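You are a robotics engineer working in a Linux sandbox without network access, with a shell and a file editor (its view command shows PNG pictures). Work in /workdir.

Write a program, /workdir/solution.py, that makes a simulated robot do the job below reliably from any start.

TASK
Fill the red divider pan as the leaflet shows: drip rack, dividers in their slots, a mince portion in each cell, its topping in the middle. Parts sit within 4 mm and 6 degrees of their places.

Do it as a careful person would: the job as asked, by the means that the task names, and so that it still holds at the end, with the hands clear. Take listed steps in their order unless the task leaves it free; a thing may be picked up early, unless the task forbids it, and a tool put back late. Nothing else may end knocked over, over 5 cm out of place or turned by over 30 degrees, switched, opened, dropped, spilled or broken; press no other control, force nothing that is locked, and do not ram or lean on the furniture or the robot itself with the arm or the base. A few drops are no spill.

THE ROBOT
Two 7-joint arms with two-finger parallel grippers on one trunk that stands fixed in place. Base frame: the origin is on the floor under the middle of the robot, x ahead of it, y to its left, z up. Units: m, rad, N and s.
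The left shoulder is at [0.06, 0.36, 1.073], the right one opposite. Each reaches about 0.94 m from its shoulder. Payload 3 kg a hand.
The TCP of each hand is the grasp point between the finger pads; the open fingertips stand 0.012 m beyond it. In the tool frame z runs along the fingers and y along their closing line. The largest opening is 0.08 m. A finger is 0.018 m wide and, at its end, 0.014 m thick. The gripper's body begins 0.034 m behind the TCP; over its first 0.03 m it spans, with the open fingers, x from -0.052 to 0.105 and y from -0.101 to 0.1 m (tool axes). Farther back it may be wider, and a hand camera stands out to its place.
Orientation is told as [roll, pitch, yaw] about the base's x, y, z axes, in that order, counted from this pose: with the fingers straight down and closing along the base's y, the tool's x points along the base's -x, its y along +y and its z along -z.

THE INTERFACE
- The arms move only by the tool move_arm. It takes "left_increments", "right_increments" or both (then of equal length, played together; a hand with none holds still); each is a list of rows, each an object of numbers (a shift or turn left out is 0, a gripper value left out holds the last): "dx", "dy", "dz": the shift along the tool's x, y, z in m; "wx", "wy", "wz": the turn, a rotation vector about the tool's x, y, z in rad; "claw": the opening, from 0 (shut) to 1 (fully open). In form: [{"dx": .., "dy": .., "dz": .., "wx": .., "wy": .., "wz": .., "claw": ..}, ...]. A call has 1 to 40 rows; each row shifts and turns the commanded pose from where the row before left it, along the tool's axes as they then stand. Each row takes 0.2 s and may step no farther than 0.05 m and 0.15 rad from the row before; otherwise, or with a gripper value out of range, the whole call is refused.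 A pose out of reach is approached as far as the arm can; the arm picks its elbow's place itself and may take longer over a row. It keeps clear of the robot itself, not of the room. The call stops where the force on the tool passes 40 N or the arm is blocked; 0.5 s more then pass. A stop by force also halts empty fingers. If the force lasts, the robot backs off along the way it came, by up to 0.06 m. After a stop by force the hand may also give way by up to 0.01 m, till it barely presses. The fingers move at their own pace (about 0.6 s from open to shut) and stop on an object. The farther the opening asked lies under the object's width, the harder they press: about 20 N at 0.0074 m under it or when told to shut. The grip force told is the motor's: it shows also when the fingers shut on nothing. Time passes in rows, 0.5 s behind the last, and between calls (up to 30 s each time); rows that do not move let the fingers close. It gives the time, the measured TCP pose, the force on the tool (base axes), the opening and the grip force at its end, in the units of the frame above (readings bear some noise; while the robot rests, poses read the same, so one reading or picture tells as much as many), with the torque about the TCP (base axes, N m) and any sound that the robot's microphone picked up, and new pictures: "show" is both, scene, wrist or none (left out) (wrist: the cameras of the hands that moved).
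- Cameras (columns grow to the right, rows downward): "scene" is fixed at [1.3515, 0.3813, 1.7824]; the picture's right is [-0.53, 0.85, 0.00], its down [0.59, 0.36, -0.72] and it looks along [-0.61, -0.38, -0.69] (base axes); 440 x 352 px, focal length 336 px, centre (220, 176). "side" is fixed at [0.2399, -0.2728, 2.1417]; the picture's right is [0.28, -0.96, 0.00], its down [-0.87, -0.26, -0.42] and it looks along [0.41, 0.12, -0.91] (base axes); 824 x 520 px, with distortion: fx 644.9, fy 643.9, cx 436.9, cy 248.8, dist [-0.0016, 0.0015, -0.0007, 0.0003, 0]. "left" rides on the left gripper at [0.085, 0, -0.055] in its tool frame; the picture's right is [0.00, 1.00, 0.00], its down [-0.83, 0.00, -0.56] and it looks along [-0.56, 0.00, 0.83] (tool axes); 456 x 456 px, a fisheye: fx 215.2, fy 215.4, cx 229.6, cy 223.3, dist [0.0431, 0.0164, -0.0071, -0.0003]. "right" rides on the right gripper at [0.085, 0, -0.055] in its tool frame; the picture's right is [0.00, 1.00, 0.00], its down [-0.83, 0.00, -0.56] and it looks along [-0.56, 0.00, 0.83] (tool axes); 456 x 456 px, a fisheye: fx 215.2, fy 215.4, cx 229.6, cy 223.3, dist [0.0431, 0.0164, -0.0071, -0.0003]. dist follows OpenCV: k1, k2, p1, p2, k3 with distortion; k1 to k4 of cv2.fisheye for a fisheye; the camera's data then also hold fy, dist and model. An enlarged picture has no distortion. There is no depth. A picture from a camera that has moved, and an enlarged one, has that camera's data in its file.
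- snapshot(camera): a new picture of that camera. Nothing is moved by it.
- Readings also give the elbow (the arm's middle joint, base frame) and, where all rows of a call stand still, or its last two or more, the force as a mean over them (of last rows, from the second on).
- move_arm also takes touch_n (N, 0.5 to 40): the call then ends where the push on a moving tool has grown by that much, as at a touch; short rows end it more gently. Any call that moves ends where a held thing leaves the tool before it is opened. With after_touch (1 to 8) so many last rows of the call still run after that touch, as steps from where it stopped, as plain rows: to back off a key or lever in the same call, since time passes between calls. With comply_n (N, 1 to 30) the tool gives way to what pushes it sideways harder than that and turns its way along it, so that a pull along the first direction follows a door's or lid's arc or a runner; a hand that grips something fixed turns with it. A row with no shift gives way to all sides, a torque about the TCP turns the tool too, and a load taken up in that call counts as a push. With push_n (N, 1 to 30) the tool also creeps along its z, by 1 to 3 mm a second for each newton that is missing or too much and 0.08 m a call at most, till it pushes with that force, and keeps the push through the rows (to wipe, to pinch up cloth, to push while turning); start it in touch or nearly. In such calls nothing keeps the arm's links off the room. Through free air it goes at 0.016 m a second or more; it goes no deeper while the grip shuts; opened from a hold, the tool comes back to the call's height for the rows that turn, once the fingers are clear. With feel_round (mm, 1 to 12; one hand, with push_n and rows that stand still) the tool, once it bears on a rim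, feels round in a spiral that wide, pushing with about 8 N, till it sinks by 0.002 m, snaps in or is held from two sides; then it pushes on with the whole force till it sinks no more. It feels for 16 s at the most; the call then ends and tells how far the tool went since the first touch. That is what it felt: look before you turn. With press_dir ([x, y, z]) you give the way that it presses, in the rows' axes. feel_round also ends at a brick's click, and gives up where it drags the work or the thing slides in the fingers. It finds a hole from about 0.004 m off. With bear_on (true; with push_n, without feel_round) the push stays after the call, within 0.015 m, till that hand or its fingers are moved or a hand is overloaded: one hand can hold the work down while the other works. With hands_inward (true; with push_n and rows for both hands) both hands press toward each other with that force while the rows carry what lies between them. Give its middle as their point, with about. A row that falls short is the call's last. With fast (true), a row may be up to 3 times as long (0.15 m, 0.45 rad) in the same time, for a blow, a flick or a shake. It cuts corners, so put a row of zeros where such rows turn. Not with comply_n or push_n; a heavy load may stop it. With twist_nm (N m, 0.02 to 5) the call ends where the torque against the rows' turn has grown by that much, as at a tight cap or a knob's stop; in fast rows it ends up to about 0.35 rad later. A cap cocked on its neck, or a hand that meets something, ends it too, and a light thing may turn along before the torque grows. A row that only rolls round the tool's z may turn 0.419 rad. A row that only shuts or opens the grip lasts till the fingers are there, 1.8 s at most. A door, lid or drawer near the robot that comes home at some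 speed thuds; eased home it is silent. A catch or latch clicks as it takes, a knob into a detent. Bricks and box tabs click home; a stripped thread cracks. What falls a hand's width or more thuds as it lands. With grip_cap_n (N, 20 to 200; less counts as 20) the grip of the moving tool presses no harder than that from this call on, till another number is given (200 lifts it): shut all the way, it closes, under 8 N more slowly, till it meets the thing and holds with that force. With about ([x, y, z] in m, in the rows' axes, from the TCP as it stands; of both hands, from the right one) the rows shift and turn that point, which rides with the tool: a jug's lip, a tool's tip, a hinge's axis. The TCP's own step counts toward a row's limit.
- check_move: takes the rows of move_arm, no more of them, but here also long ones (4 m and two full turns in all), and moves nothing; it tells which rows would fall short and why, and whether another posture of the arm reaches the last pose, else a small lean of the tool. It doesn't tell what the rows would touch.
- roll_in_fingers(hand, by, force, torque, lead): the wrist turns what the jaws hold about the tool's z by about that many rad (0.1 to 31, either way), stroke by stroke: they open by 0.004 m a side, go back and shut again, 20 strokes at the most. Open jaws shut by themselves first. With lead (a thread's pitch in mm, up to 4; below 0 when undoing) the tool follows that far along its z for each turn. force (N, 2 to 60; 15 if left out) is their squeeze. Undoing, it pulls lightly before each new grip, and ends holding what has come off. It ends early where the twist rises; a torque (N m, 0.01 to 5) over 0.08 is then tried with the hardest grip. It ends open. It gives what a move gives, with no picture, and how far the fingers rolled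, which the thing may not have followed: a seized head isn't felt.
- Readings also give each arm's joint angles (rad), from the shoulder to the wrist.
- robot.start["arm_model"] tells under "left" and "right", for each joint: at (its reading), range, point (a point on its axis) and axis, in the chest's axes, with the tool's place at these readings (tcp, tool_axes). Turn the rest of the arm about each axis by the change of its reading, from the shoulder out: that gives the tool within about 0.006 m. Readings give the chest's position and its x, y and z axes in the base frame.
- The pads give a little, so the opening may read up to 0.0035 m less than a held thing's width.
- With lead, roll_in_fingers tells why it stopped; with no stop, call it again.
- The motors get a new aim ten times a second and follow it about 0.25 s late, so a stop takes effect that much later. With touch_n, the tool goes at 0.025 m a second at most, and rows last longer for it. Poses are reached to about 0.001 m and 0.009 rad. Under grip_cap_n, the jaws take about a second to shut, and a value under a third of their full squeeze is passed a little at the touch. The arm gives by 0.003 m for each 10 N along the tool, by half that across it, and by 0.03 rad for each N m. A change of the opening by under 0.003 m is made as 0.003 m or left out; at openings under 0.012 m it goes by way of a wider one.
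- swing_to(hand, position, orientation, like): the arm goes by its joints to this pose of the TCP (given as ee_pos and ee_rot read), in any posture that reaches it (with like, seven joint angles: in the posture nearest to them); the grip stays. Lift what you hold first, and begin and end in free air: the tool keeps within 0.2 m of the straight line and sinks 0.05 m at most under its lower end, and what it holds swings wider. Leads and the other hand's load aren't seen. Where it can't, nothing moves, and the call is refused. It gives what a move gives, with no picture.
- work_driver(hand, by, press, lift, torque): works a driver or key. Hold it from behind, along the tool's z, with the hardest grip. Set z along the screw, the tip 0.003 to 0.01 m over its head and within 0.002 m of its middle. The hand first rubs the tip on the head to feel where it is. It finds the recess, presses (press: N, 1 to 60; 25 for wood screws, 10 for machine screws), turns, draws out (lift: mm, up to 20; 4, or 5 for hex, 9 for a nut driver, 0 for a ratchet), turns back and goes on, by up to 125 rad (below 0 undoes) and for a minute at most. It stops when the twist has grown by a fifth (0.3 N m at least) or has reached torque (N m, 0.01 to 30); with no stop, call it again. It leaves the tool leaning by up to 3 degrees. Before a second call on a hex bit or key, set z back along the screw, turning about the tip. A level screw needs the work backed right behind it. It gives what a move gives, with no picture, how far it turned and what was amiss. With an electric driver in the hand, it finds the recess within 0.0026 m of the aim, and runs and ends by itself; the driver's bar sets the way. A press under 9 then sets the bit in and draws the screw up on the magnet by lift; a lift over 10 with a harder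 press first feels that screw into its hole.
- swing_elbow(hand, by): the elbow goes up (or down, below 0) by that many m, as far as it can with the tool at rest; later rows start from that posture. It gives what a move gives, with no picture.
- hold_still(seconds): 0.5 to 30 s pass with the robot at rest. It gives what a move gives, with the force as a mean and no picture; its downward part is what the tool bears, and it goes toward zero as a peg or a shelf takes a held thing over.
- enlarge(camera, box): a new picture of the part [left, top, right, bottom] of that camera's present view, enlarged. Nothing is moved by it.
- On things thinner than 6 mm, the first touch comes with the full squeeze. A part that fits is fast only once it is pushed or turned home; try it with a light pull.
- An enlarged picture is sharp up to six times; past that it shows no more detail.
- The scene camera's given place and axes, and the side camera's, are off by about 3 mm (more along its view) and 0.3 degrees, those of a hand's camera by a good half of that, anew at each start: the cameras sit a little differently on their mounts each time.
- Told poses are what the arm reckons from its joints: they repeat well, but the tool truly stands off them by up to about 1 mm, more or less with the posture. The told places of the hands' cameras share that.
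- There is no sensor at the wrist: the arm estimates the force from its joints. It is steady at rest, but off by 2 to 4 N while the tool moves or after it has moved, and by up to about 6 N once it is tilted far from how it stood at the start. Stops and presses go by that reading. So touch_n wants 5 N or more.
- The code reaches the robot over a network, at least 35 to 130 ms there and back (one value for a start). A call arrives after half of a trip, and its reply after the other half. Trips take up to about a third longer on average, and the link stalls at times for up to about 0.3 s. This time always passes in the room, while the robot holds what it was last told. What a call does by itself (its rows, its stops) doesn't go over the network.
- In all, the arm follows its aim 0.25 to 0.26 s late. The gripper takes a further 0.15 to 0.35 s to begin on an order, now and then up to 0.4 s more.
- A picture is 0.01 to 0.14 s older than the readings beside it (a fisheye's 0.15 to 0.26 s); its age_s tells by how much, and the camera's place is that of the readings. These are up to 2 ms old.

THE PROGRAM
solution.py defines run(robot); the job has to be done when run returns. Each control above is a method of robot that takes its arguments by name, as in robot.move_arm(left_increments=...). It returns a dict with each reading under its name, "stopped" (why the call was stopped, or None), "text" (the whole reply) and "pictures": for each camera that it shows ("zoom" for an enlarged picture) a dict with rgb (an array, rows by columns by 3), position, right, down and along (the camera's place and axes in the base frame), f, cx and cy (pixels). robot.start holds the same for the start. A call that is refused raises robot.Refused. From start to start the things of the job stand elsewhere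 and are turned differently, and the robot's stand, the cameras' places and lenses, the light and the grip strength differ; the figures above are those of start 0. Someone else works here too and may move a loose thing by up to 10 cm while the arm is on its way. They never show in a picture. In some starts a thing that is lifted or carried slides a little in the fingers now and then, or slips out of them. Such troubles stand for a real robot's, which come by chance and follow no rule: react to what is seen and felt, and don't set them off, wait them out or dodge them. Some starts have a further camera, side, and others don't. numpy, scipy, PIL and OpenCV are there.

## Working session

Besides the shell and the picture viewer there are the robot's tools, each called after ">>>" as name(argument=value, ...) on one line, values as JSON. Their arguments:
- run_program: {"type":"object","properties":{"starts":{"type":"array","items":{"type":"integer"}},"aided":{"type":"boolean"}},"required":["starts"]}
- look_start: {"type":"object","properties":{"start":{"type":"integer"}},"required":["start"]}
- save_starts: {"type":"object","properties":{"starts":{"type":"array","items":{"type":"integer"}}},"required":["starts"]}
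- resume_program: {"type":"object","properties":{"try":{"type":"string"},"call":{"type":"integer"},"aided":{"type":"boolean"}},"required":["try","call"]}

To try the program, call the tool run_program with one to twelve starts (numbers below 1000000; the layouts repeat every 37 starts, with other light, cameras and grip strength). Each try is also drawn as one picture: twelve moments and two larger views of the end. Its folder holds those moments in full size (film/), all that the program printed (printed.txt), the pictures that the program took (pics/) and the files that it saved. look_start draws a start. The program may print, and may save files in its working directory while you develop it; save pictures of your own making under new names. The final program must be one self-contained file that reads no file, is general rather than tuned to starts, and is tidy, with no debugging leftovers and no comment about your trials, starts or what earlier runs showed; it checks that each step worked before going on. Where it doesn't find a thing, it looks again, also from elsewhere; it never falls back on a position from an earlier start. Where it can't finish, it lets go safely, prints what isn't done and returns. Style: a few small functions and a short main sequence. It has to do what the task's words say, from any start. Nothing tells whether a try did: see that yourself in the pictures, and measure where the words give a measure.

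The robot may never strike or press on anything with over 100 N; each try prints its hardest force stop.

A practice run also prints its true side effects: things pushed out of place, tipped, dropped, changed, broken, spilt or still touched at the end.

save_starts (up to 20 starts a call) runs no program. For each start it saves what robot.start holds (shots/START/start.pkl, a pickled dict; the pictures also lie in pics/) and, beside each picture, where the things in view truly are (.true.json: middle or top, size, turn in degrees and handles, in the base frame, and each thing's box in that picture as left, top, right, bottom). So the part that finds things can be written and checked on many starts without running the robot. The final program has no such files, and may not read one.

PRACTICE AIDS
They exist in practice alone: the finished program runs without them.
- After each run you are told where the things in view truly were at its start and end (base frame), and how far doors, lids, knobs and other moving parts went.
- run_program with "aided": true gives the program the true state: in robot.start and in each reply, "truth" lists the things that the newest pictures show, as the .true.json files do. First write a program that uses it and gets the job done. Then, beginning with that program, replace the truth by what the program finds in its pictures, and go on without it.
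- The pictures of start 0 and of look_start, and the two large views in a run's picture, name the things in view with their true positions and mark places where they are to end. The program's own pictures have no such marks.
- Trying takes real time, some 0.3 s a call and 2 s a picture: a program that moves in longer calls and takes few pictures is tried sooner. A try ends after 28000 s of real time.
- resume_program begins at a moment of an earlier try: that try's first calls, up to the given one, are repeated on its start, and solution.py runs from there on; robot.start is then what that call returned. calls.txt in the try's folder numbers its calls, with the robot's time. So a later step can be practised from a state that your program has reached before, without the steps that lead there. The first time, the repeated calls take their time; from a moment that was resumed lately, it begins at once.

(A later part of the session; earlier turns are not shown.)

```bash
cd /workdir; cat src/e_job.py
```

```text
# ---------------------------------------------------------------- keeping track of things

Step = namedtuple("Step", "kind along height")  # where a part belongs, along the pan and above its underside
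STEPS = ([Step("rack", 0.0, 0.004)] + [Step("divider", along, 0.0125) for along in SLOTS]
         + [Step("mince", along, 0.013) for along in CELLS]
         + [Step(kind, along, 0.0548) for kind, along in zip(TOPPINGS, CELLS)])
SEEN, CLEAR = 0.42, 0.55  # how well an outline has to fit for the thing to count as seen, and as seen for sure
STILL_THERE = {"rack": CLEAR, "divider": SEEN, FALLEN: SEEN, **dict.fromkeys(FOOD, 0.33)}  # the same before a grip
SLACK = {  # how far a thing may be off where it is expected: when loose, in the hand and in the pan
    "rack": ((8, 8, 5, 3, 3, 4), (2, 1, 3, 2, 2, 1), (3, 3, 3, 2, 2, 2)),
    "divider": ((1.5, 3, 1, 0.3, 0.3, 2), None, (1.5, 1, 3, 0.3, 2, 1.5)),
    FALLEN: ((8, 8, 10, 12, 12, 8), None, None),
    "mince": ((4, 4, 3, 5, 5, 3), (0.1, 0.1, 3, 0.3, 1, 0.3), (4, 3, 0.2, 0.2, 0.2, 3)),
    **{name: ((4, 4, 3, 5, 5, 0.1), (1, 0.1, 1, 0.1, 3, 0.1), (4, 4, 0.3, 2, 2, 0.1)) for name in TOPPINGS},
}
LOOSE, HELD, PLACED = range(3)
DODGES = np.array([(0, 0), (1, 1), (-1, -1), (-1, 1), (1, -1), (0, 2), (0, -2)]) * 1.5 * MM  # for a part that catches


def alike(kind):
    return ("divider", FALLEN) if "divider" in kind else (kind,)


def nearest(views, pose):
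    return sorted(views, key=lambda view: norm(view.eye - pose[:3, 3]))[:2]


class Kitchen:
    """What is known of the things on the counter, and the ways to look for them."""

    def __init__(self, robot):
        self.arms = [Arm(robot, "left", 1), Arm(robot, "right", -1)]
        self.busy = self.arms[0]
        self.board = self.pan = None
        self.loose, self.placed = [], {}
        self.stocked = HOLDERS  # the stands that still hold their dividers
        self.returned = []  # a part that had to be taken back
        self.releases = {}  # the arm that let a placed part go, and its pose then

    def partner(self, arm):
        return self.arms[arm is self.arms[0]]

    def others(self, thing=None):
        return [other for other in (self.pan, *self.loose, *self.placed.values()) if other not in (None, thing)]

    def relief(self, without=None):
        return Relief(self.board, self.others(without))

    def missing(self, kind):
        """How many parts of this kind aren't accounted for."""
        kinds = alike(kind)
        return sum(step.kind in kinds for step in STEPS) - sum(thing.kind in kinds for thing in self.others())

    def place(self, step):
        """Where a part belongs; a topping half way between the middles of its cell and of its portion."""
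        portion = STEPS[STEPS.index(step) - len(CELLS)]
        x, y = self.offset(portion)[:2] / 2 if step.kind in TOPPINGS and portion in self.placed else (0, 0)
        return self.pan.pose @ frame(x, y + step.along, step.height)

    def offset(self, step):
        """How a placed part is shifted and turned from its place."""
        place, thing = self.place(step), self.placed[step]
        *_, roll, pitch, yaw = unframe(inv(place) @ thing.pose)
        shift = (thing.middle() - Thing(step.kind, place).middle()) @ place[:3, :3]
        return np.r_[shift, roll, pitch, 0 if step.kind in TOPPINGS else wrapped(yaw, np.pi)]

    def sits(self, step, share=1.0):
        """Whether a part lies within that share of the 4 mm and 6 degrees that are allowed."""
        return step in self.placed and max(norm(self.offset(step)[:2]) / 0.004, abs(self.offset(step)[2]) / 0.006,
                                           norm(self.offset(step)[3:]) / np.radians(6)) < share

    def park(self, arm):
        return any(apart(arm.pose, arm.home) < 0.02 or arm.hop(arm.home, 0.17) for _ in range(3))

    def travel(self, arm, pose, height=0.15, **options):
        """Go to the pose once the other arm is out of the way."""
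        self.busy = arm
        return self.park(self.partner(arm)) and arm.hop(pose, height, **options)

    def look_down(self, place, height, ways=8, holder=None):
        """A picture from as nearly that high above the place as an arm gets, turned in one of so many ways."""
        options = []
        for arm, way in product([holder] if holder else self.arms, range(ways)):
            wanted = place @ frame(z=height, yaw=2 * np.pi * way / ways) @ frame(pitch=0.3) @ inv(CAMERA)
            pose = arm.within_reach(wanted)
            cost = 2 * apart(pose, wanted) + 0.012 * abs(arm.twist(pose) - arm.twist(arm.pose))
            cost += 0.03 * (arm is not self.busy) + (abs(arm.twist(pose)) > 2.4 or arm.trespasses(pose))
            options.append((cost, arm, pose))
        _, arm, pose = min(options, key=lambda option: option[0])
        self.travel(arm, pose, max(height - 0.08, 0.15), gap=None if holder else 0.08)
        return arm.look()

    def fit(self, thing, pose, views, slack, reach, outlines=OUTLINES):
        others = self.others(thing)
        twins = [other for other in others if other.kind == thing.kind == "mince" and outlines is OUTLINES]
        return fit(outlines[thing.kind], pose, views, slack, reach, others, twins)

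    def measure(self, thing, views, reach=0.005):
        """Set a loose thing's pose right by the pictures; how well it then fits them."""
        pose, quality = self.fit(thing, thing.pose, views, SLACK[thing.kind][LOOSE], reach)
        fits = [(quality, quality, levelled(pose) if thing.kind == FALLEN else pose)]
        if thing.kind in FOOD:
            ways = rests(thing.kind, thing.pose, self.board)
            fits = fits if pose[2, 3] > min(way[2, 3] for way in ways) - 0.003 else []
            for way in ways:
                slack = (8, 8, 0.7, 0.5, 0.5, 8) if way[2, 2] > 0.999 else (8, 8, 2, 3, 3, 8)
                pose, quality = self.fit(thing, way, views, slack, reach)
                fits.append((quality + 0.08, quality, pose))
        _, quality, thing.pose = max(fits, key=lambda result: result[0])
        return quality

    def search(self, kind, views):
        """Add to the loose things those of this kind that are missing and show in the pictures."""
        rated, count = [], self.missing(kind)
        for likeness, pose in spot(kind, views, self.board[:2, 3], BOARD_HALF + 0.13)[:2 * count + 4]:
            thing = Thing(kind, pose)
            if not any(other.holds(thing.middle()) for other in self.others() if other.kind != "rack"):
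                quality = self.measure(thing, nearest(views, pose), 0.008)
                astray = abs(apply(inv(self.board), thing.middle()[None])[0, :2]) - BOARD_HALF - 0.03
                rated.append((likeness * quality - norm(astray.clip(0)), quality, thing))
        found = []
        for rating, quality, thing in sorted(rated, key=lambda entry: -entry[0]):
            if rating > 0.06 and quality > SEEN and not any(other.holds(thing.middle()) for other in found):
                found.append(thing)
        self.loose += found[:count]

    def hunt(self, views):
        """Look from both sides at what seems likeliest to be a missing divider, be it lying or standing."""
        guesses = [(likeness, Thing(kind, pose)) for kind in alike("divider")
                   for likeness, pose in spot(kind, views, self.board[:2, 3], BOARD_HALF + 0.08)[:16]]
        guesses, self.returned = guesses + [(1, thing) for thing in self.returned if thing.kind == "divider"], []
        rated = {thing: likeness * self.measure(thing, nearest(views, thing.pose), 0.008) for likeness, thing in guesses
                 if not any(other.holds(thing.middle() + (0, 0, 0.008)) for other in self.others())}
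        for thing in sorted(rated, key=rated.get, reverse=True)[:2]:
            x, y, *_, yaw = unframe(thing.pose)
            foot = frame(x, y, BOARD, yaw=yaw)
            sides = [self.look_down(foot @ frame(y=aside), 0.19) for aside in (-0.07, 0.07)]
            if thing.kind == FALLEN:
                quality = self.measure(thing, sides)
            else:
                fits = [self.fit(thing, foot @ frame(along, z=height), sides, (10, 5, 3, 3, 3, 4), 0.005, FROM_ASIDE)
                        for along in (-0.012, 0, 0.012) for height in (0, 0.012)]
                thing.pose, quality = max(fits, key=lambda result: result[1])
            TRACE.append(quality)
            if quality > 0.5:
                return self.loose.append(thing)

    def fit_pan(self, pose, views, reach, held=()):
        """The pan's pose by its rim and the dividers in it, and how well it fits. A handle may pass for the rim."""
        slots = [SLOT_LINES[step.along] for step in self.placed if step.kind == "divider"]
        inside = [thing for thing in self.placed.values() if thing.kind != "divider"]
        slack = (reach / MM, reach / MM, 1, 0.2, 0.2, reach / MM / 2)
        fits = [(*fit(slots + OUTLINES["pan"], pose @ frame(y=y), views, slack, reach, [*inside, *held]), abs(y))
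                for y in (0, -0.018, 0.018)]
        return max(fits, key=lambda result: result[1] - 3 * result[2])[:2]

    def locate_pan(self, views):
        """Find the pan, where it was or elsewhere. True if it is seen."""
        pose, quality = self.fit_pan(self.pan.pose, views, 0.006) if self.pan else (None, 0)
        if quality < CLEAR:
            fits = [fit(OUTLINES["pan"], guess, nearest(views, guess), (8, 8, 1, 0.2, 0.2, 4))
                    for _, guess in spot("pan", views, self.board[:2, 3], BOARD_HALF + 0.08)[:3]]
            pose, quality = max(fits + [(pose, quality)], key=lambda result: result[1])
        if quality > SEEN:
            self.set_pan(pose)
        return quality > SEEN

    def set_pan(self, pose):
        """Note the pan's pose; what lies in it moves along."""
        x, y, *_, yaw = unframe(pose)
        before = unframe(self.pan.pose)[5] if self.pan else 0
        pose = frame(x, y, BOARD, yaw=before + wrapped(yaw - before, np.pi))
        for thing in self.placed.values():
            thing.pose = pose @ inv(self.pan.pose) @ thing.pose
        if self.pan and apart(pose, self.pan.pose) > 0.005:
            self.releases.clear()
        self.pan = Thing("pan", pose)

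    def find_board(self):
        """True once the board shows in the hands' pictures, taken from other places if need be."""
        views = [arm.view() for arm in self.arms]
        for x in (0.55, 0.7, None):
            found = spot("board", views, (0.65, 0.1), (0.35, 0.7))
            if found and found[0][0] > 0.3:
                self.board = found[0][1]
                return True
            views += [self.look_down(frame(x, y, BOARD), 0.36) for y in (0.4, -0.2) if x]
        return False

    def survey(self, aside=0.0):
        """Look over the whole board and note where the pan and all parts that aren't yet in it are."""
        places = sorted((0.32, 0.11, -0.11, -0.32), key=lambda y: -y * self.busy.side)
        views = [self.look_down(self.board @ frame(aside, y + aside), 0.3) for y in places]
        for _, pose in spot("board", views, self.board[:2, 3], BOARD_HALF + 0.1)[:1]:
            x, y, *_, yaw = unframe(fit(OUTLINES["board"][:1], pose, views, (10, 10, 1, 0.2, 0.2, 2))[0])
            self.board = frame(x, y, BOARD, yaw=yaw)
        self.loose = []
        if not self.locate_pan(views):
            return
        dividers = [Thing("divider", self.board @ frame(x, y, yaw=np.pi / 2)) for x, y in self.stocked]
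        self.loose += [thing for thing in dividers if self.measure(thing, nearest(views, thing.pose), 0.003) > SEEN]
        for kind in ("rack", "mince", "green pepper", "orange pepper", "egg", "onion"):
            if self.missing(kind):
                self.search(kind, views)
        if self.missing("divider"):
            self.hunt(views)

    def inspect(self, step):
        """Look into the pan and note whether this part is at its place, and how it lies."""
        aside = -np.copysign(0.06, step.along) if step.kind == "divider" else 0
        views = [self.look_down(self.pan.pose @ frame(0, step.along + aside), 0.19, 4 if step.kind in FOOD else 2)]
        self.placed.pop(step, None)
        if self.locate_pan(views):
            thing = Thing(step.kind, self.place(step))
            shifts = (0, -0.006, 0.006) if step.kind in FOOD else (0,)
            fits = [self.fit(thing, thing.pose @ frame(x), views, SLACK[step.kind][PLACED],
                             0.008 if step.kind in FOOD else 0.004, IN_PAN) for x in shifts]
            thing.pose, quality = max(fits, key=lambda result: result[1])
            TRACE.append(quality)
            if quality > 0.5:
                self.placed[step] = thing


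# ---------------------------------------------------------------- the job

def straighten(arm, hold, relief):
    """Stand a held divider on the board, which squares it in the fingers. Gives the hold as the touch tells it."""
    ways = [ways_to_put([arm], "divider", place, relief, hold[None]) for place in stopovers(FALLEN, relief)[:150:5]]
    costs, poses = min(ways, key=lambda way: way[0].min())
    pose = poses[0, costs.argmin()]
    if costs.min() > NO_WAY or not arm.hop(raised(pose, 0.03), 0.2):
        return hold
    arm.settle(raised(pose, -0.012), 8)
    slid = (arm.pose[2, 3] - pose[2, 3]) / pose[2, 2]
    return hold @ frame(z=slid) if abs(slid) < 0.011 else hold


class Cook(Kitchen):
    """Takes the parts and puts them into the pan."""

    def goal(self, step):
        """Where a part is to be let go: at its place, but mince far enough in to pass the rack's handles."""
        if step.kind != "mince":
            return self.place(step)
        along = np.clip(step.along, *self.offset(STEPS[0])[1] + np.array([-0.0803, 0.0803]))
        return self.pan.pose @ frame(0, along, step.height)

    def slide(self, thing, motion):
        """Draw a thing along with the shut fingertips on its top."""
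        arm, pose = way_to_slide(self.arms, thing, motion, self.relief(thing)) or (None, None)
        if arm and self.travel(arm, raised(pose, 0.005), gap=0):
            arm.draw(motion)

    def loosen(self, thing):
        """Slide a thing that is hemmed in or too far off to where it can be gripped. True if it is seen there."""
        if self.measure(thing, [self.look_down(frame(*thing.pose[:3, 3]), 0.19)]) < SEEN:
            return False
        motion = best_shift(self.arms, thing, self.relief(thing))
        self.slide(thing, motion)
        self.loose.remove(thing)
        views = [self.look_down(motion @ frame(*thing.pose[:3, 3]), 0.24)]
        if thing.kind == FALLEN:
            self.hunt(views)
        else:
            self.search(thing.kind, views)
        return not self.missing(thing.kind)

    def centre(self, step):
        """Slide a portion that lies in its cell to the middle of it."""
        x, y, *_, yaw = self.offset(step)
        place = self.place(step)
        self.slide(self.placed[step], place @ inv(place @ frame(x, y, yaw=yaw)))

    def nudge(self, step):
        """Take a topping again just as it was let go, and shift it by most of what it lies off."""
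        arm, grip = self.releases.pop(step)
        aim = frame(*self.pan.pose[:2, :2] @ self.offset(step)[:2] * -0.85) @ grip
        if self.travel(arm, raised(grip, 0.012), gap=GRIPS[step.kind].width + 0.012) and arm.settle(grip, 6):
            arm.pinch(step.kind)
            if arm.has(step.kind) and arm.move(raised(grip, 0.004), raised(aim, 0.004)) and arm.settle(aim, 6):
                self.releases[step] = arm, aim
        arm.let_go(GRIPS[step.kind].width + 0.008)

    def approach(self, thing, goal):
        """Bring the open hand over the thing till a close look bears out where it is. Gives arm, hold and grip."""
        for _ in range(4):
            relief = self.relief(thing)
            costs, poses, gaps = ways_to_take(self.arms, thing.kind, thing.pose, relief)
            costs += onward(self.arms, thing.kind, goal, relief)[..., None]
            side, hold, turn = np.unravel_index(costs.argmin(), costs.shape)
            arm, grip, before = self.arms[side], poses[hold, turn], thing.pose
            if costs.min() > NO_WAY or not self.travel(arm, raised(grip, 0.045), gap=gaps[hold, turn]):
                break
            if self.measure(thing, [arm.look()]) < STILL_THERE[thing.kind]:
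                break
            change = unframe(inv(before) @ thing.pose)
            if norm(change[:3]) < 0.007 and norm(change[3:]) < 0.15:
                return arm, holds(thing.kind)[hold], thing.pose @ inv(before) @ grip
        return None, None, None

    def take(self, thing, goal):
        """Grip the thing and lift it a little. Gives the arm and its hold, or None."""
        arm, hold, grip = self.approach(thing, goal)
        if arm is None:
            return None
        kind, gap, up = thing.kind, arm.gap, frame(*thing.pose[:3, 2] * 0.02) @ grip
        if kind == FALLEN and top_side(arm.magnify(thing.parts()[0]), thing.pose) < 0:
            thing.pose = thing.pose @ frame(yaw=np.pi)
        arm.move(raised(up, arm.pose[2, 3] - up[2, 3]), up)
        if arm.settle(grip, 6):
            if kind == FALLEN:  # so thin that the fingertips have to touch the board
                arm.move(raised(arm.pose, -0.004), touch_n=6, step=0.0005)
            arm.pinch(kind)
            self.stocked = [(x, y) for x, y in self.stocked if apart(self.board @ frame(x, y), thing.pose) > 0.02]
            if arm.has(kind) and arm.gap < GRIPS[kind].width + 0.004:
                if any(not arm.has(kind) or arm.move(up) for _ in range(3)) and arm.has(kind):
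                    return self.upend(arm, thing) if kind == FALLEN else (arm, hold)
        arm.let_go(gap)
        return None

    def upend(self, arm, thing):
        """Pass a divider that is held by its edges to the other hand, and take it back by its faces.

        Gives the arm and its hold; if it goes wrong, None, and the divider is laid down again.
        """
        other, quarter = self.partner(arm), -arm.side * np.pi / 2
        meeting = frame(0.66, 0, 1.12, roll=quarter / 2, yaw=quarter)
        top = np.sign(arm.pose[:3, 1] @ thing.pose[:3, 1])
        crosswise = meeting @ frame(z=-0.0115, roll=-top * np.pi / 2) @ frame(z=-0.0245)
        if (self.travel(arm, meeting) and other.take_from(arm, crosswise @ BY_END)
                and other.move(meeting @ inv(UPENDED) @ BY_END) and arm.take_from(other, meeting) and self.park(other)):
            thing.kind = "divider"
            return arm, UPENDED
        for holder in self.arms:
            if holder.has("divider"):
                self.set_down(holder, stopovers(FALLEN, self.relief(thing))[0])
        return None

    def set_down(self, arm, place):
        """Lower whatever the hand holds till it touches, and let it go."""
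        self.travel(arm, raised(place, 0.13), 0.2)
        arm.settle(raised(place, 0.012), 6)
        arm.let_go(0.08)

    def put(self, arm, thing, hold, step, stopover=None):
        """Carry the thing to its place, or to the stopover, and let it go there. False if it doesn't get there.

        One that won't go into the pan is taken back to where it came from.
        """
        kind, origin, into_pan = thing.kind, thing.pose, stopover is None

        def release():
            costs, poses = ways_to_put([arm], kind, self.goal(step) if into_pan else stopover, relief, hold[None])
            return poses[0, costs.argmin()]

        def shift(x, y):
            return self.pan.pose @ frame(x, y) @ inv(self.pan.pose)

        inward = -np.copysign(0.004, step.along) if into_pan and abs(step.along) > 0.07 else 0
        dodges, down = cycle(DODGES), False
        for attempt in range(8):
            relief = self.relief(thing)
            aim = release()
            detours = [shift(x, 0) for x in ((0, 0.115, -0.115) if into_pan and not attempt else (0,))]
            if arm.move(*carriage(arm, kind, hold, shift(0, inward) @ aim, relief, detours)) and arm.has(kind):
                view = arm.look()
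                hold = self.measure_held(arm, thing, hold, view)
                steady = not into_pan or self.check_pan(arm, thing, view, may_search=attempt < 4)
                if steady and norm((release() - aim)[:2, 3]) < 0.005:
                    aim = shift(*next(dodges)) @ release()
                    down = self.lower(arm, kind, way_down(arm, kind, hold, aim, shift(0, inward), relief))
                    if kind == "divider" and not down and arm.has(kind):
                        hold = straighten(arm, hold, relief)
            if down or not arm.has(kind):
                break
        held = arm.has(kind)
        self.releases.pop(step, None)
        if down and into_pan:
            self.releases[step] = arm, arm.pose
        if held and into_pan and not down:
            self.put(arm, thing, hold, step, origin)
            self.returned = [Thing(kind, origin)]
        else:
            arm.let_go(GRIPS[kind].width + 0.008)
        return held and down

    def lower(self, arm, kind, way):
        """Feel the way down with the held thing. False if it catches; one that has slid in the grip lands early."""
        arm.move(way[0])
        down = all(arm.settle(pose, 6 if kind in FOOD else 8) and arm.has(kind) for pose in way[1:])
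        return down or kind != "mince" and apart(arm.pose, way[-1]) < 0.014

    def measure_held(self, arm, thing, hold, view):
        """The hold as the picture shows it, since things slide in the fingers."""
        thing.pose, slack = arm.pose @ inv(hold), SLACK[thing.kind][HELD]
        if slack:
            pose, quality = self.fit(thing, thing.pose, [view], slack, 0.004)
            TRACE.append(quality)
            thing.pose = pose if quality > SEEN else thing.pose
        return inv(thing.pose) @ arm.pose

    def check_pan(self, arm, thing, view, may_search):
        """True if the pan is about where it was; else it is looked for from higher up."""
        pose, quality = self.fit_pan(self.pan.pose, [view], 0.003, [thing])
        TRACE.append(quality)
        steep = view.eye[2] > BOARD + 0.115
        if quality > CLEAR and apart(pose, self.pan.pose) < (0.004 if steep else 0.007):
            self.set_pan(pose if steep else self.pan.pose)
        elif may_search:
            self.locate_pan([self.look_down(self.pan.pose, 0.3, holder=arm)])
            return False
        return True

    def fetch(self, step):
        """Bring the handiest part of this kind to its place, or one move nearer to it. False if that goes wrong."""
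        goal = self.goal(step)
        routes = [(*route(self.arms, thing.kind, thing.pose, goal, self.relief(thing)), thing)
                  for thing in self.loose if thing.kind in alike(step.kind)]
        if not routes:
            return False
        cost, stopover, thing = min(routes, key=lambda option: option[0] + 20 * apart(option[2].pose, goal))
        if cost > NO_WAY:
            return thing.kind in (*FOOD, FALLEN) and self.loosen(thing)
        taken = self.take(thing, goal if stopover is None else stopover)
        if not taken:
            return False
        if self.put(taken[0], thing, taken[1], step, stopover) and stopover is not None:
            thing.pose = stopover
            return True
        self.loose.remove(thing)
        self.inspect(step)
        return step in self.placed

    def correct(self, step):
        """Shift a part toward its place without taking it out of the pan. False if that isn't the way for it."""
        if step.kind == "mince":
            self.centre(step)
        elif step.kind in TOPPINGS and step in self.releases and self.sits(step, 1.3):
            self.nudge(step)
        else:
            return False
        return True

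    def fill(self, step):
        """See a part into its place, with new looks and new tries if it is moved, lost or lands badly.

        While a lost part isn't found, no other one is fetched, for it may lie in the way.
        """
        corrections, unseen = 0, self.missing(step.kind)
        for attempt in range(12):
            if step in self.placed:
                if self.sits(step, (0.4 if step.kind in FOOD else 0.9) + 0.08 * corrections) or corrections == 4:
                    break
                corrections += 1
                if self.correct(step):
                    self.inspect(step)
                    continue
                self.loose.append(self.placed.pop(step))
            if self.missing(step.kind) > unseen or not self.fetch(step):
                self.survey((0, 0.03, -0.03)[attempt % 3])
                if self.missing(step.kind):
                    self.inspect(step)
        return self.sits(step, 2)

    def take_stock(self):
        """Find the board, the pan and the parts, with new looks from aside while some are missing."""
        for aside in (0, -0.04, 0.04) if self.find_board() else ():
            self.survey(aside)
            if self.pan and not any(self.missing(step.kind) for step in STEPS):
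                break
        return self.pan is not None

    def recheck(self, step):
        self.inspect(step)
        if not self.sits(step, 0.9):
            self.fill(step)

    def finish(self):
        """Lay down whatever a hand still holds, take the hands away and tell what isn't done."""
        for arm in self.arms:
            if any(arm.has(kind) for kind in GRIPS):
                self.set_down(arm, stopovers(FALLEN, self.relief())[0])
            self.park(arm)
        for step in STEPS:
            if not self.sits(step):
                print(f"Not done: the {step.kind} at {step.along / MM:+.0f} mm along the pan isn't at its place")


def run(robot):
    cook = Cook(robot)
    try:
        if cook.take_stock() and all(cook.fill(step) for step in STEPS):
            for step in STEPS[-len(TOPPINGS):-1]:
                cook.recheck(step)
    except robot.Refused as refusal:
        print("A move was refused:", refusal)
    cook.finish()
```

```bash
cd /workdir; cat src/a_geom.py src/c_vision.py
```

```text
"""Fill the divider pan as the leaflet shows: rack, dividers, mince, toppings.

Poses are 4x4 matrices in the base frame. A thing's frame lies in the middle of its underside, with y along the
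line on which the fingers close. A hand's frame lies in the TCP, with z up the fingers and y along their closing line.
"""
from collections import namedtuple
from contextlib import suppress
from copy import copy
from functools import lru_cache
from itertools import cycle, product

import cv2
import numpy as np
from numpy.linalg import inv, norm
from scipy.spatial import ConvexHull
from scipy.spatial.transform import Rotation

MM = 0.001
COUNTER, BOARD = 0.910, 0.922
BOARD_HALF = np.array([0.11, 0.42])
HOLDERS = [(-0.042, 0.22), (-0.085, 0.29), (-0.042, 0.355)]  # the dividers' stands on the board
SLOTS = [0.0545, 0.0, -0.0545]  # along the pan
CELLS = [0.0825, 0.0275, -0.0275, -0.0825]  # their middles along the pan
TOPPINGS = ["onion", "green pepper", "egg", "orange pepper"]  # from left to right on the leaflet
FOOD = ["mince", *TOPPINGS]
FALLEN = "fallen divider"


# ---------------------------------------------------------------- poses and shapes

def frame(x=0.0, y=0.0, z=0.0, roll=0.0, pitch=0.0, yaw=0.0):
    """The pose that is turned by yaw, then tipped by the level rotation vector (roll, pitch)."""
    pose = np.eye(4)
    tip, turn = (cv2.Rodrigues(np.array(vector, float))[0] for vector in ((roll, pitch, 0), (0, 0, yaw)))
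    pose[:3, :3] = tip @ turn
    pose[:3, 3] = x, y, z
    return pose


def unframe(pose):
    """The six numbers that frame() makes this pose of."""
    up, turn = pose[:3, 2], pose[:3, :3]
    tip = np.array([-up[1], up[0]]) / np.sinc(np.arccos(np.clip(up[2], -0.999, 1)) / np.pi)
    return np.r_[pose[:3, 3], tip, np.arctan2(turn[1, 0] - turn[0, 1], turn[0, 0] + turn[1, 1])]


def raised(pose, height):
    return frame(z=height) @ pose


def at_least(pose, height):
    """The pose, raised if it lies less than that height above the board."""
    return raised(pose, max(BOARD + height - pose[2, 3], 0))


def apply(pose, points):
    return points @ np.swapaxes(pose[..., :3, :3], -1, -2) + pose[..., None, :3, 3]


def apart(pose, other):
    return norm(pose[:3, 3] - other[:3, 3])


def wrapped(angle, period=2 * np.pi):
    return (angle + period / 2) % period - period / 2


def box(xs, ys, zs):
    """The corners of a box whose limits are given in mm."""
    return np.array(list(product(xs, ys, zs)), float) * MM


def rounded(half_x, half_y, corner, levels):
    """An upright body with rounded corners; levels holds its (height, inset) pairs, all in mm."""
    angle = (np.arange(32) + 0.5) * np.pi / 16
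    ring = np.c_[np.cos(angle), np.sin(angle)]
    core = np.sign(ring) * (half_x - corner, half_y - corner)
    return np.vstack([np.c_[core + ring * (corner - inset), np.full(32, z)] for z, inset in levels]) * MM


def mirrored(*parts):
    return [part * (side, side, 1) for part in parts for side in (1, -1)]


SLICE = [rounded(19.7, 19.7, 19.7, [(0, 0), (10.5, 0)])]
SHAPES = {  # convex parts
    "pan": mirrored(box((53, 56), (-116, 116), (0, 61)), box((-56, 56), (113, 116), (0, 61)),
                    box((-40, 40), (116, 132), (58, 61))),
    "rack": [box((-46.5, 46.5), (-110, 110), (7, 9))] + mirrored(box((-20.5, 20.5), (104, 112), (64, 84))),
    "divider": [np.vstack([box((-50, 50), (-1, 1), (0,)), box((-52, 52), (-1, 1), (49,))])],
    FALLEN: [rounded(52, 24.5, 4, [(0, 0), (2, 0)])],
    "mince": [rounded(45, 23.5, 11, [(0, 3), (1, 1), (3.5, 0), (34, 0), (38, 1.2), (40.6, 3.7), (41.8, 8)])],
    **{name: SLICE for name in TOPPINGS},
}
Grip = namedtuple("Grip", "width tips offsets force")  # tips: the fingertips' height; force: the least that holds it
GRIPS = {"rack": Grip(0.008, 0.065, (0.108, -0.108), None), "divider": Grip(0.002, 0.035, (0,), None),
         FALLEN: Grip(0.049, 0.0005, (0,), None), "mince": Grip(0.047, 0.024, (0,), 3.3),
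         **{name: Grip(0.040, 0.002, (0,), 1.5) for name in TOPPINGS}}
CAMERA = frame(-0.085, 0, 0.055)  # on the hand


def hand_parts(gap):
    """The hand's convex parts: fingers, body, wrist, the box beside it and the camera."""
    y = gap / 2 / MM
    finger = np.vstack([box((-9, 9), (y, y + 14.5), (-12.5,)), box((-10, 10), (y, y + 26), (21,))])
    return mirrored(finger, box((-11, 11), (y + 10, y + 26), (21, 33))) + [
        box((-20, 20), (-104, 104), (32, 105)), box((-45, 45), (-45, 45), (108, 200)),
        box((28, 54), (-13, 13), (44, 80)), box((-108, -72), (-13, 13), (44, 82))]


class Thing:
    def __init__(self, kind, pose):
        self.kind, self.pose = kind, pose

    def parts(self):
        return [apply(self.pose, part) for part in SHAPES[self.kind]]

    def middle(self):
        return apply(self.pose, np.vstack(SHAPES[self.kind])).mean(0)

    def holds(self, point):
        """Whether the point lies within this thing's bounds."""
        local, corners = apply(inv(self.pose), point[None])[0], np.vstack(SHAPES[self.kind])
        return ((corners.min(0) - 0.005 < local) & (local < corners.max(0) + 0.005)).all()


# ---------------------------------------------------------------- seeing

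ANY = (-9, 9)
COLOURS = {  # limits of brightness, redness and blueness, each as a logarithm and counted from the board's
    "yellow": (ANY, (-0.15, 0.15), (-0.25, 0.22)),
    "red": (ANY, (0.62, 9), (0.05, 9)),
    "mince": ((-1.7, 0.3), (0.12, 0.72), (-0.1, 0.55)),
    "steel": (ANY, (-0.3, 0.2), (0.2, 0.8)),
    "green": (ANY, (-9, -0.12), (-9, 0.25)),
    "orange": (ANY, (0.12, 0.8), (-9, 0.03)),
    "white": ((-0.25, 9), (-0.2, 0.08), (0.2, 0.7)),
    "yolk": (ANY, (-0.1, 0.35), (-9, 0.2)),
}


def solids(parts):
    """The bounding planes of convex parts."""
    planes = [np.unique(ConvexHull(part).equations.round(6), axis=0) for part in parts]
    return np.array([np.resize(own, (max(map(len, planes)), 4)) for own in planes], np.float32)


class Outline:
    """Convex parts of one colour."""

    def __init__(self, colour, *parts):
        self.colour, self.parts, self.solids, ends, sides = colour, parts, solids(parts), [], []
        for hull in map(ConvexHull, parts):
            for (face, corner), other in np.ndenumerate(hull.neighbors):
                if face < other and not np.allclose(*hull.equations[[face, other]]):
                    ends.append(hull.points[np.delete(hull.simplices[face], corner)])
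                    sides.append(hull.equations[[face, other]])
        self.ends, self.sides = np.array(ends), np.array(sides)

    def contour(self, eye):
        """Points along the silhouette as seen from the eye, their outward normals and their weights."""
        facing = self.sides @ np.r_[eye, 1] > 0
        edges = np.flatnonzero(facing[:, 0] != facing[:, 1])
        lengths = norm(self.ends[edges, 1] - self.ends[edges, 0], axis=1) / 0.005
        counts = np.ceil(lengths).astype(int)
        shares = np.concatenate([(np.arange(count) + 0.5) / count for count in counts])[:, None]
        edges = edges.repeat(counts)
        way = self.ends[edges, 1] - self.ends[edges, 0]
        points = self.ends[edges, 0] + shares * way
        normals = np.cross(way, points - eye)
        sines = norm(normals, axis=1) / norm(way, axis=1) / norm(points - eye, axis=1)
        normals *= (np.sign((normals * self.sides[edges, :, :3].sum(1)).sum(1)) / norm(normals, axis=1))[:, None]
        outer = ~crosses(self.solids, eye, points + normals * MM, 9)
        return points[outer], normals[outer], ((lengths / counts).repeat(counts) * sines)[outer]


def crosses(planes, eye, points, depth=1.0, margin=0.0):
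    """Whether the sight lines to the points meet one of the solids within this share of their length."""
    slope = planes[..., :3] @ np.float32(points - eye).T + 1e-12
    share = np.float32(margin - planes @ np.r_[eye, 1])[..., None] / slope
    enter, leave = np.where(slope < 0, share, 0).max(1), np.where(slope > 0, share, depth).min(1)
    return (np.maximum(enter, 0) < np.minimum(leave, depth)).any(0)


HOLES = [box((x - 2.5, x + 2.5), (y - 2.5, y + 2.5), (8.9, 9))
         for x, y in product((np.arange(4) - 1.5) * 20, (np.arange(12) - 5.5) * 17.47)]
BARE_CORNER = np.vstack([box((-110,), (310, 420), (-12, 0)), box((0,), (420,), (-12, 0))])  # by the dividers' stands
OUTLINES = {
    "board": [Outline("yellow", part) for part in (box((-110, 110), (-420, 420), (-12, 0)), BARE_CORNER)],
    "pan": [Outline("red", rounded(55.3, 115.6, 4, [(58.5, 0), (60.5, 0)]),
                    box((-39.4, 39.4), (-131.5, 131.5), (58, 61))),
            Outline("dark", box((-54.3, 54.3), (-113.8, 113.8), (61.4, 61.5)))],
    "rack": [Outline("hole", *HOLES), Outline("steel", SHAPES["rack"][0])],
    "divider": [Outline(colour, box((-52, 52), (-1, 1), (48.8, 49))) for colour in ("bright", "steel")],
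    FALLEN: [Outline("steel", *SHAPES[FALLEN])],
    "mince": [Outline("mince", *SHAPES["mince"])],
    "onion": [Outline("purple", *SLICE)],
    "green pepper": [Outline("green", *SLICE)],
    "egg": [Outline("yolk", rounded(11.5, 11.5, 11.5, [(10.4, 0), (10.5, 0)])), Outline("white", *SLICE)],
    "orange pepper": [Outline("orange", *SLICE)],
}
FROM_ASIDE = {**OUTLINES, "divider": [*OUTLINES["divider"], Outline("steel", *SHAPES["divider"])]}
SLOT_LINES = {y: Outline("steel", box((-50, 50), (y / MM - 1, y / MM + 1), (61.3, 61.5))) for y in SLOTS}
IN_PAN = {**OUTLINES, "divider": OUTLINES["divider"][:1],
          "mince": [Outline(colour, *SHAPES["mince"]) for colour in ("mince", "bright")],
          "onion": [Outline("bright", rounded(19.2, 19.2, 19.2, [(10.4, 0), (10.5, 0)]))]}
SOLIDS = {kind: solids(parts) for kind, parts in SHAPES.items()}
FINGER = [box((-9, -8.9), (49.3, 54.4), (-10, 8)), box((-9, -8.9), (52.4, 67), (21.7, 40)),
          np.vstack([box((-9, -8.9), (48, 55.8), (5.3,)), box((-9, -8.9), (59, 67), (22,))])]
FINGERS = [Outline("bright", *FINGER, *(part * (1, -1, 1) for part in FINGER))]  # white faces of the open fingers


class View:
    """A picture from a hand's camera."""

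    def __init__(self, picture, hand, gap):
        self.lens, self.hand, self.gap, self.eye = picture, hand, gap, np.array(picture["position"])
        self.axes = np.column_stack([picture[name] for name in ("right", "down", "along")])
        self.fingers = solids(hand_parts(gap)[:5])
        self.rgb = cv2.GaussianBlur(picture["rgb"].astype(np.float32), (0, 0), 0.6) + 8
        red, green, blue = cv2.split(np.log(self.rgb))
        tones = np.dstack([(red + green + blue) / 3, red - green, blue - green])
        board = tones[(abs(tones[..., 1:] - (0.15, -0.58)) < (0.13, 0.2)).all(-1)]
        self.tones = tones - np.float32(np.median(board, 0) if len(board) > 2000 else (4.4, 0.15, -0.57))
        self.scores = {}

    def score(self, colour):
        """From 0 to 1, how much each pixel has this colour."""
        if colour not in self.scores:
            light = self.tones[..., 0].copy()
            if colour == "hole":
                disc = cv2.getStructuringElement(cv2.MORPH_ELLIPSE, (15, 15))
                self.scores[colour] = np.clip(cv2.morphologyEx(light, cv2.MORPH_BLACKHAT, disc) / 0.5, 0, 1)
            elif colour == "purple":
                self.scores[colour] = np.clip((self.tones[..., 2] - 0.3) / 0.35, 0, 1)
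            elif colour in ("bright", "dark"):
                contrast = light - cv2.blur(light, (25, 25))
                self.scores[colour] = np.clip(0.5 + (contrast if colour == "bright" else -contrast), 0, 1)
            else:
                low, high = np.float32(COLOURS[colour]).T
                inside = np.minimum(self.tones - low, high - self.tones) / np.float32((0.5, 0.14, 0.14))
                self.scores[colour] = np.clip(inside.min(-1) + 0.5, 0, 1)
        return self.scores[colour]

    def project(self, points):
        local = (points - self.eye) @ self.axes
        across = norm(local[..., :2], axis=-1, keepdims=True) + 1e-12
        angle = np.arctan2(across, local[..., 2:])
        if self.lens.get("model") == "fisheye":
            radius = angle * np.polyval([*self.lens["dist"][::-1], 1], np.minimum(angle, 1.3) ** 2)
        else:
            radius = np.tan(np.minimum(angle, 1.3))
        pixels = local[..., :2] / across * radius * (self.lens["f"], self.lens.get("fy", self.lens["f"]))
        return np.float32(pixels + (self.lens["cx"] - 0.5, self.lens["cy"] - 0.5))

    def sample(self, image, points):
        return cv2.remap(image, self.project(points), None, cv2.INTER_LINEAR, borderMode=cv2.BORDER_REPLICATE)

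    def shows(self, points, things=()):
        """Whether the points lie in the picture, with neither the hand nor one of the things before them."""
        off_centre = self.project(points) - np.array(self.rgb.shape[1::-1]) / 2
        shown = (abs(off_centre).max(-1) < len(self.rgb) / 2 - 5) & (norm(off_centre, axis=-1) < 1.1 * self.lens["f"])
        for pose, planes in [(self.hand, self.fingers)] + [(thing.pose, SOLIDS[thing.kind]) for thing in things]:
            local = apply(inv(pose), np.vstack([self.eye, points[shown]]))
            shown[shown] = ~crosses(planes, local[0], local[1:], margin=MM)
        return shown

    def edges(self, colour, points, normals, reach):
        """Along each normal, where the likeliest edge of this colour lies, how clear it is, and the search's step."""
        steps = np.maximum(norm(points - self.eye, axis=1) / self.lens["f"] * 0.7, reach / 5)
        ticks = np.arange(-14, 15)
        lines = points[:, None] + normals[:, None] * (steps[:, None] * ticks)[..., None]
        rgb, score = self.sample(self.rgb, lines), self.sample(self.score(colour), lines)
        change = norm(rgb[:, 4:-2] - rgb[:, 2:-4], axis=-1) / rgb.mean((1, 2))[:, None]
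        fall = (score[:, :-6] + score[:, 1:-5] - score[:, 5:-1] - score[:, 6:]) / 2
        clarity = change / (change + 0.3) * (0.15 + fall.clip(0))
        peaks = (change[:, 1:-1] >= change[:, :-2]) & (change[:, 1:-1] > change[:, 2:])
        nearness = np.exp(-0.5 * (ticks[4:-4] / np.maximum(reach / steps, 2.0)[:, None]) ** 2)
        rated = clarity[:, 1:-1] * peaks * nearness
        best, rows = rated.argmax(1), np.arange(len(points))
        before, peak, after = (change[rows, best + k] for k in range(3))
        tick = ticks[4:-4][best] + np.clip(0.5 * (after - before) / (2 * peak - before - after + 1e-6), -0.5, 0.5)
        return tick * steps, rated[rows, best], steps


def fit(outlines, pose, views, slack, reach=0.008, things=(), twins=()):
    """The pose near the given one whose outlines lie on the pictures' edges, and how well they do, from 0 to 1.

    Slack tells how far it may be off, along (mm) and about (degrees) its own axes. Things may hide it; those of them
    that are its twins also blot out the edges that they stand behind.
    """
    pivot = frame(*np.vstack(outlines[-1].parts).mean(0))
    prior = np.diag(1 / np.r_[np.multiply(slack[:3], MM), np.radians(slack[3:])] ** 2)
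    first = pose = pose @ pivot
    for reach in np.geomspace(reach, max(reach / 5, MM), 7)[[0, 1, 2, 3, 4, 5, 6, 6, 6]]:
        normal, pull, found, total = prior.copy(), prior @ unframe(inv(pose) @ first), 0, 1e-9
        for view, outline in product(views, outlines):
            own = pose @ inv(pivot)
            eye = apply(inv(own), view.eye[None])[0]
            local, outward, weights = outline.contour(eye)
            beside = local + outward * 0.002
            shown = view.shows(apply(own, local), things)
            for thing in twins:
                there = apply(inv(thing.pose) @ own, np.vstack([eye, beside]))
                shown &= ~crosses(SOLIDS[thing.kind], there[0], there[1:], 9)
            if shown.any():
                local, outward, weights = local[shown], outward[shown], weights[shown]
                offsets, clarity, steps = view.edges(outline.colour, apply(own, local), outward @ own[:3, :3].T, reach)
                levers = np.c_[outward, np.cross(local - pivot[:3, 3], outward)]
                weighted = levers.T * (weights * clarity / (steps ** 2 + (0.5 * MM) ** 2))
                normal, pull = normal + weighted @ levers, pull + weighted @ offsets
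                found, total = found + weights @ np.minimum(clarity / 0.3, 1), total + weights.sum()
                TRACE.append((view, apply(own, local), outward @ own[:3, :3].T, offsets, clarity, local, weights))
        pose = pose @ frame(*np.linalg.solve(normal, pull))
    return pose @ inv(pivot), found / (total + 3)


def mount_error(view):
    """How far the camera's told place is off, in the hand's axes."""
    body = copy(view)
    body.fingers = view.fingers[4:]
    return (inv(view.hand) @ fit(FINGERS, view.hand, [body], (2, 2, 2, 0.01, 0.01, 0.01), 0.003)[0])[:3, 3]


def top_side(view, pose):
    """Toward which side of its y a fallen divider's top lies. Its corners are round, the lower ones cut off farther."""
    pose, _ = fit(OUTLINES[FALLEN], pose, [view], (3, 3, 2, 1, 1, 2), 0.003)
    points = np.array([(52, 19, 2), (46.5, 24.5, 2), (50.8, 23.3, 2)]) * MM
    normals, fullness = np.array([(1, 0, 0), (0, 1, 0), (0.707, 0.707, 0)]), 0
    for corner in product((1, -1), (1, -1), (1,)):
        offsets, *_ = view.edges("steel", apply(pose, points * corner), normals * corner @ pose[:3, :3].T, 0.0012)
        fullness += corner[1] * offsets @ (-0.707, -0.707, 1)
        TRACE.append(corner[1] * offsets @ (-0.707, -0.707, 1))
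    return 1 if fullness > 0 else -1


def stencil(outline, yaw, cell):
    """The outline from above, as weights on a grid: positive just inside it, negative just outside."""
    parts = [apply(frame(yaw=yaw), part)[:, 1::-1] / cell for part in outline.parts]
    half = np.ceil(abs(np.vstack(parts)).max(0)).astype(int) + 6
    inside = np.zeros(2 * half[::-1] + 1, np.uint8)
    for part in parts:
        cv2.fillConvexPoly(inside, cv2.convexHull(np.int32((part * 0.99 + half) * 16)), 1, shift=4)
    inner, outer = (cv2.distanceTransform(side, cv2.DIST_L2, 3) for side in (inside, 1 - inside))
    inner, outer = (np.float32((0 < depth) & (depth < 4.5)) for depth in (inner, outer))
    return inner / inner.sum() - outer / outer.sum()


def spot(kind, views, middle, half):
    """Where such a thing seems to stand, within half of the middle: (likeness, pose) pairs, the likeliest first."""
    cell = 0.005 if kind == "board" else 0.002
    xs, ys = (np.arange(mid - span, mid + span, cell) for mid, span in zip(middle, half))
    yaws = np.radians([0] if kind in TOPPINGS else range(-8, 9, 2) if kind == "board" else
                      range(-90, 90, 10 if kind == "mince" else 3))
    likeness = np.zeros((len(yaws), len(xs), len(ys)), np.float32)
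    outlines = OUTLINES[kind][:1] if kind == "egg" else OUTLINES[kind]
    for outline in outlines:
        height = BOARD + min(outline.parts[0][:, 2].max(), 0.03 if kind == "mince" else 1)
        grid = np.stack(np.broadcast_arrays(xs[:, None], ys, height), -1)
        coarse = grid[::5, ::5]
        weights = [cv2.resize(view.shows(coarse.reshape(-1, 3)).reshape(coarse.shape[:2])
                              * ((view.eye[2] - height) / norm(coarse - view.eye, axis=-1)) ** 12, grid.shape[1::-1])
                   for view in views]
        plan = sum(weight * view.sample(view.score(outline.colour), grid) for view, weight in zip(views, weights))
        plan = np.float32(plan / (sum(weights) + 1e-9))
        for layer, yaw in zip(likeness, yaws):
            layer += cv2.filter2D(plan, -1, stencil(outline, yaw, cell), borderType=cv2.BORDER_CONSTANT)
    best = likeness.max(0) / len(outlines)
    peaks = np.argwhere((best == cv2.dilate(best, np.ones((13, 13)))) & (best > 0.08))
    found = [(best[i, j], frame(xs[i], ys[j], BOARD, yaw=yaws[likeness[:, i, j].argmax()])) for i, j in peaks]
    return sorted(found, key=lambda pair: -pair[0])


def rests(kind, pose, board):
    """How a thing at about this place can lie: on the board, on the counter, or leaning from one to the other."""
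    x, y, *_, yaw = unframe(inv(board) @ pose)
    side = np.argmax(abs(np.array([x, y])) - BOARD_HALF)
    out = np.sign([x, y]) * np.eye(2)[side]
    over = out @ (x, y) - BOARD_HALF[side]
    extent = (apply(frame(yaw=yaw), SHAPES[kind][0])[:, :2] @ out).max()
    tilt = np.arcsin((BOARD - COUNTER) / (np.clip(over, 0, extent) + extent))
    leaning = frame(x, y, -np.clip(over, 0, extent) * np.tan(tilt), -out[1] * tilt, out[0] * tilt, yaw)
    ways = [(over < 0.008, frame(x, y, yaw=yaw)), (-0.008 < over < extent + 0.008, leaning),
            (over > extent - 0.008, frame(x, y, COUNTER - BOARD, yaw=yaw))]
    return [board @ way for possible, way in ways if possible]


def levelled(pose):
    """The pose of a thin thing, laid flat on the board or the counter if it lies that low."""
    x, y, z, *_, yaw = unframe(pose)
    return next((frame(x, y, level, yaw=yaw) for level in (BOARD, COUNTER) if abs(z - level) < 0.003), pose)
TRACE = []
```

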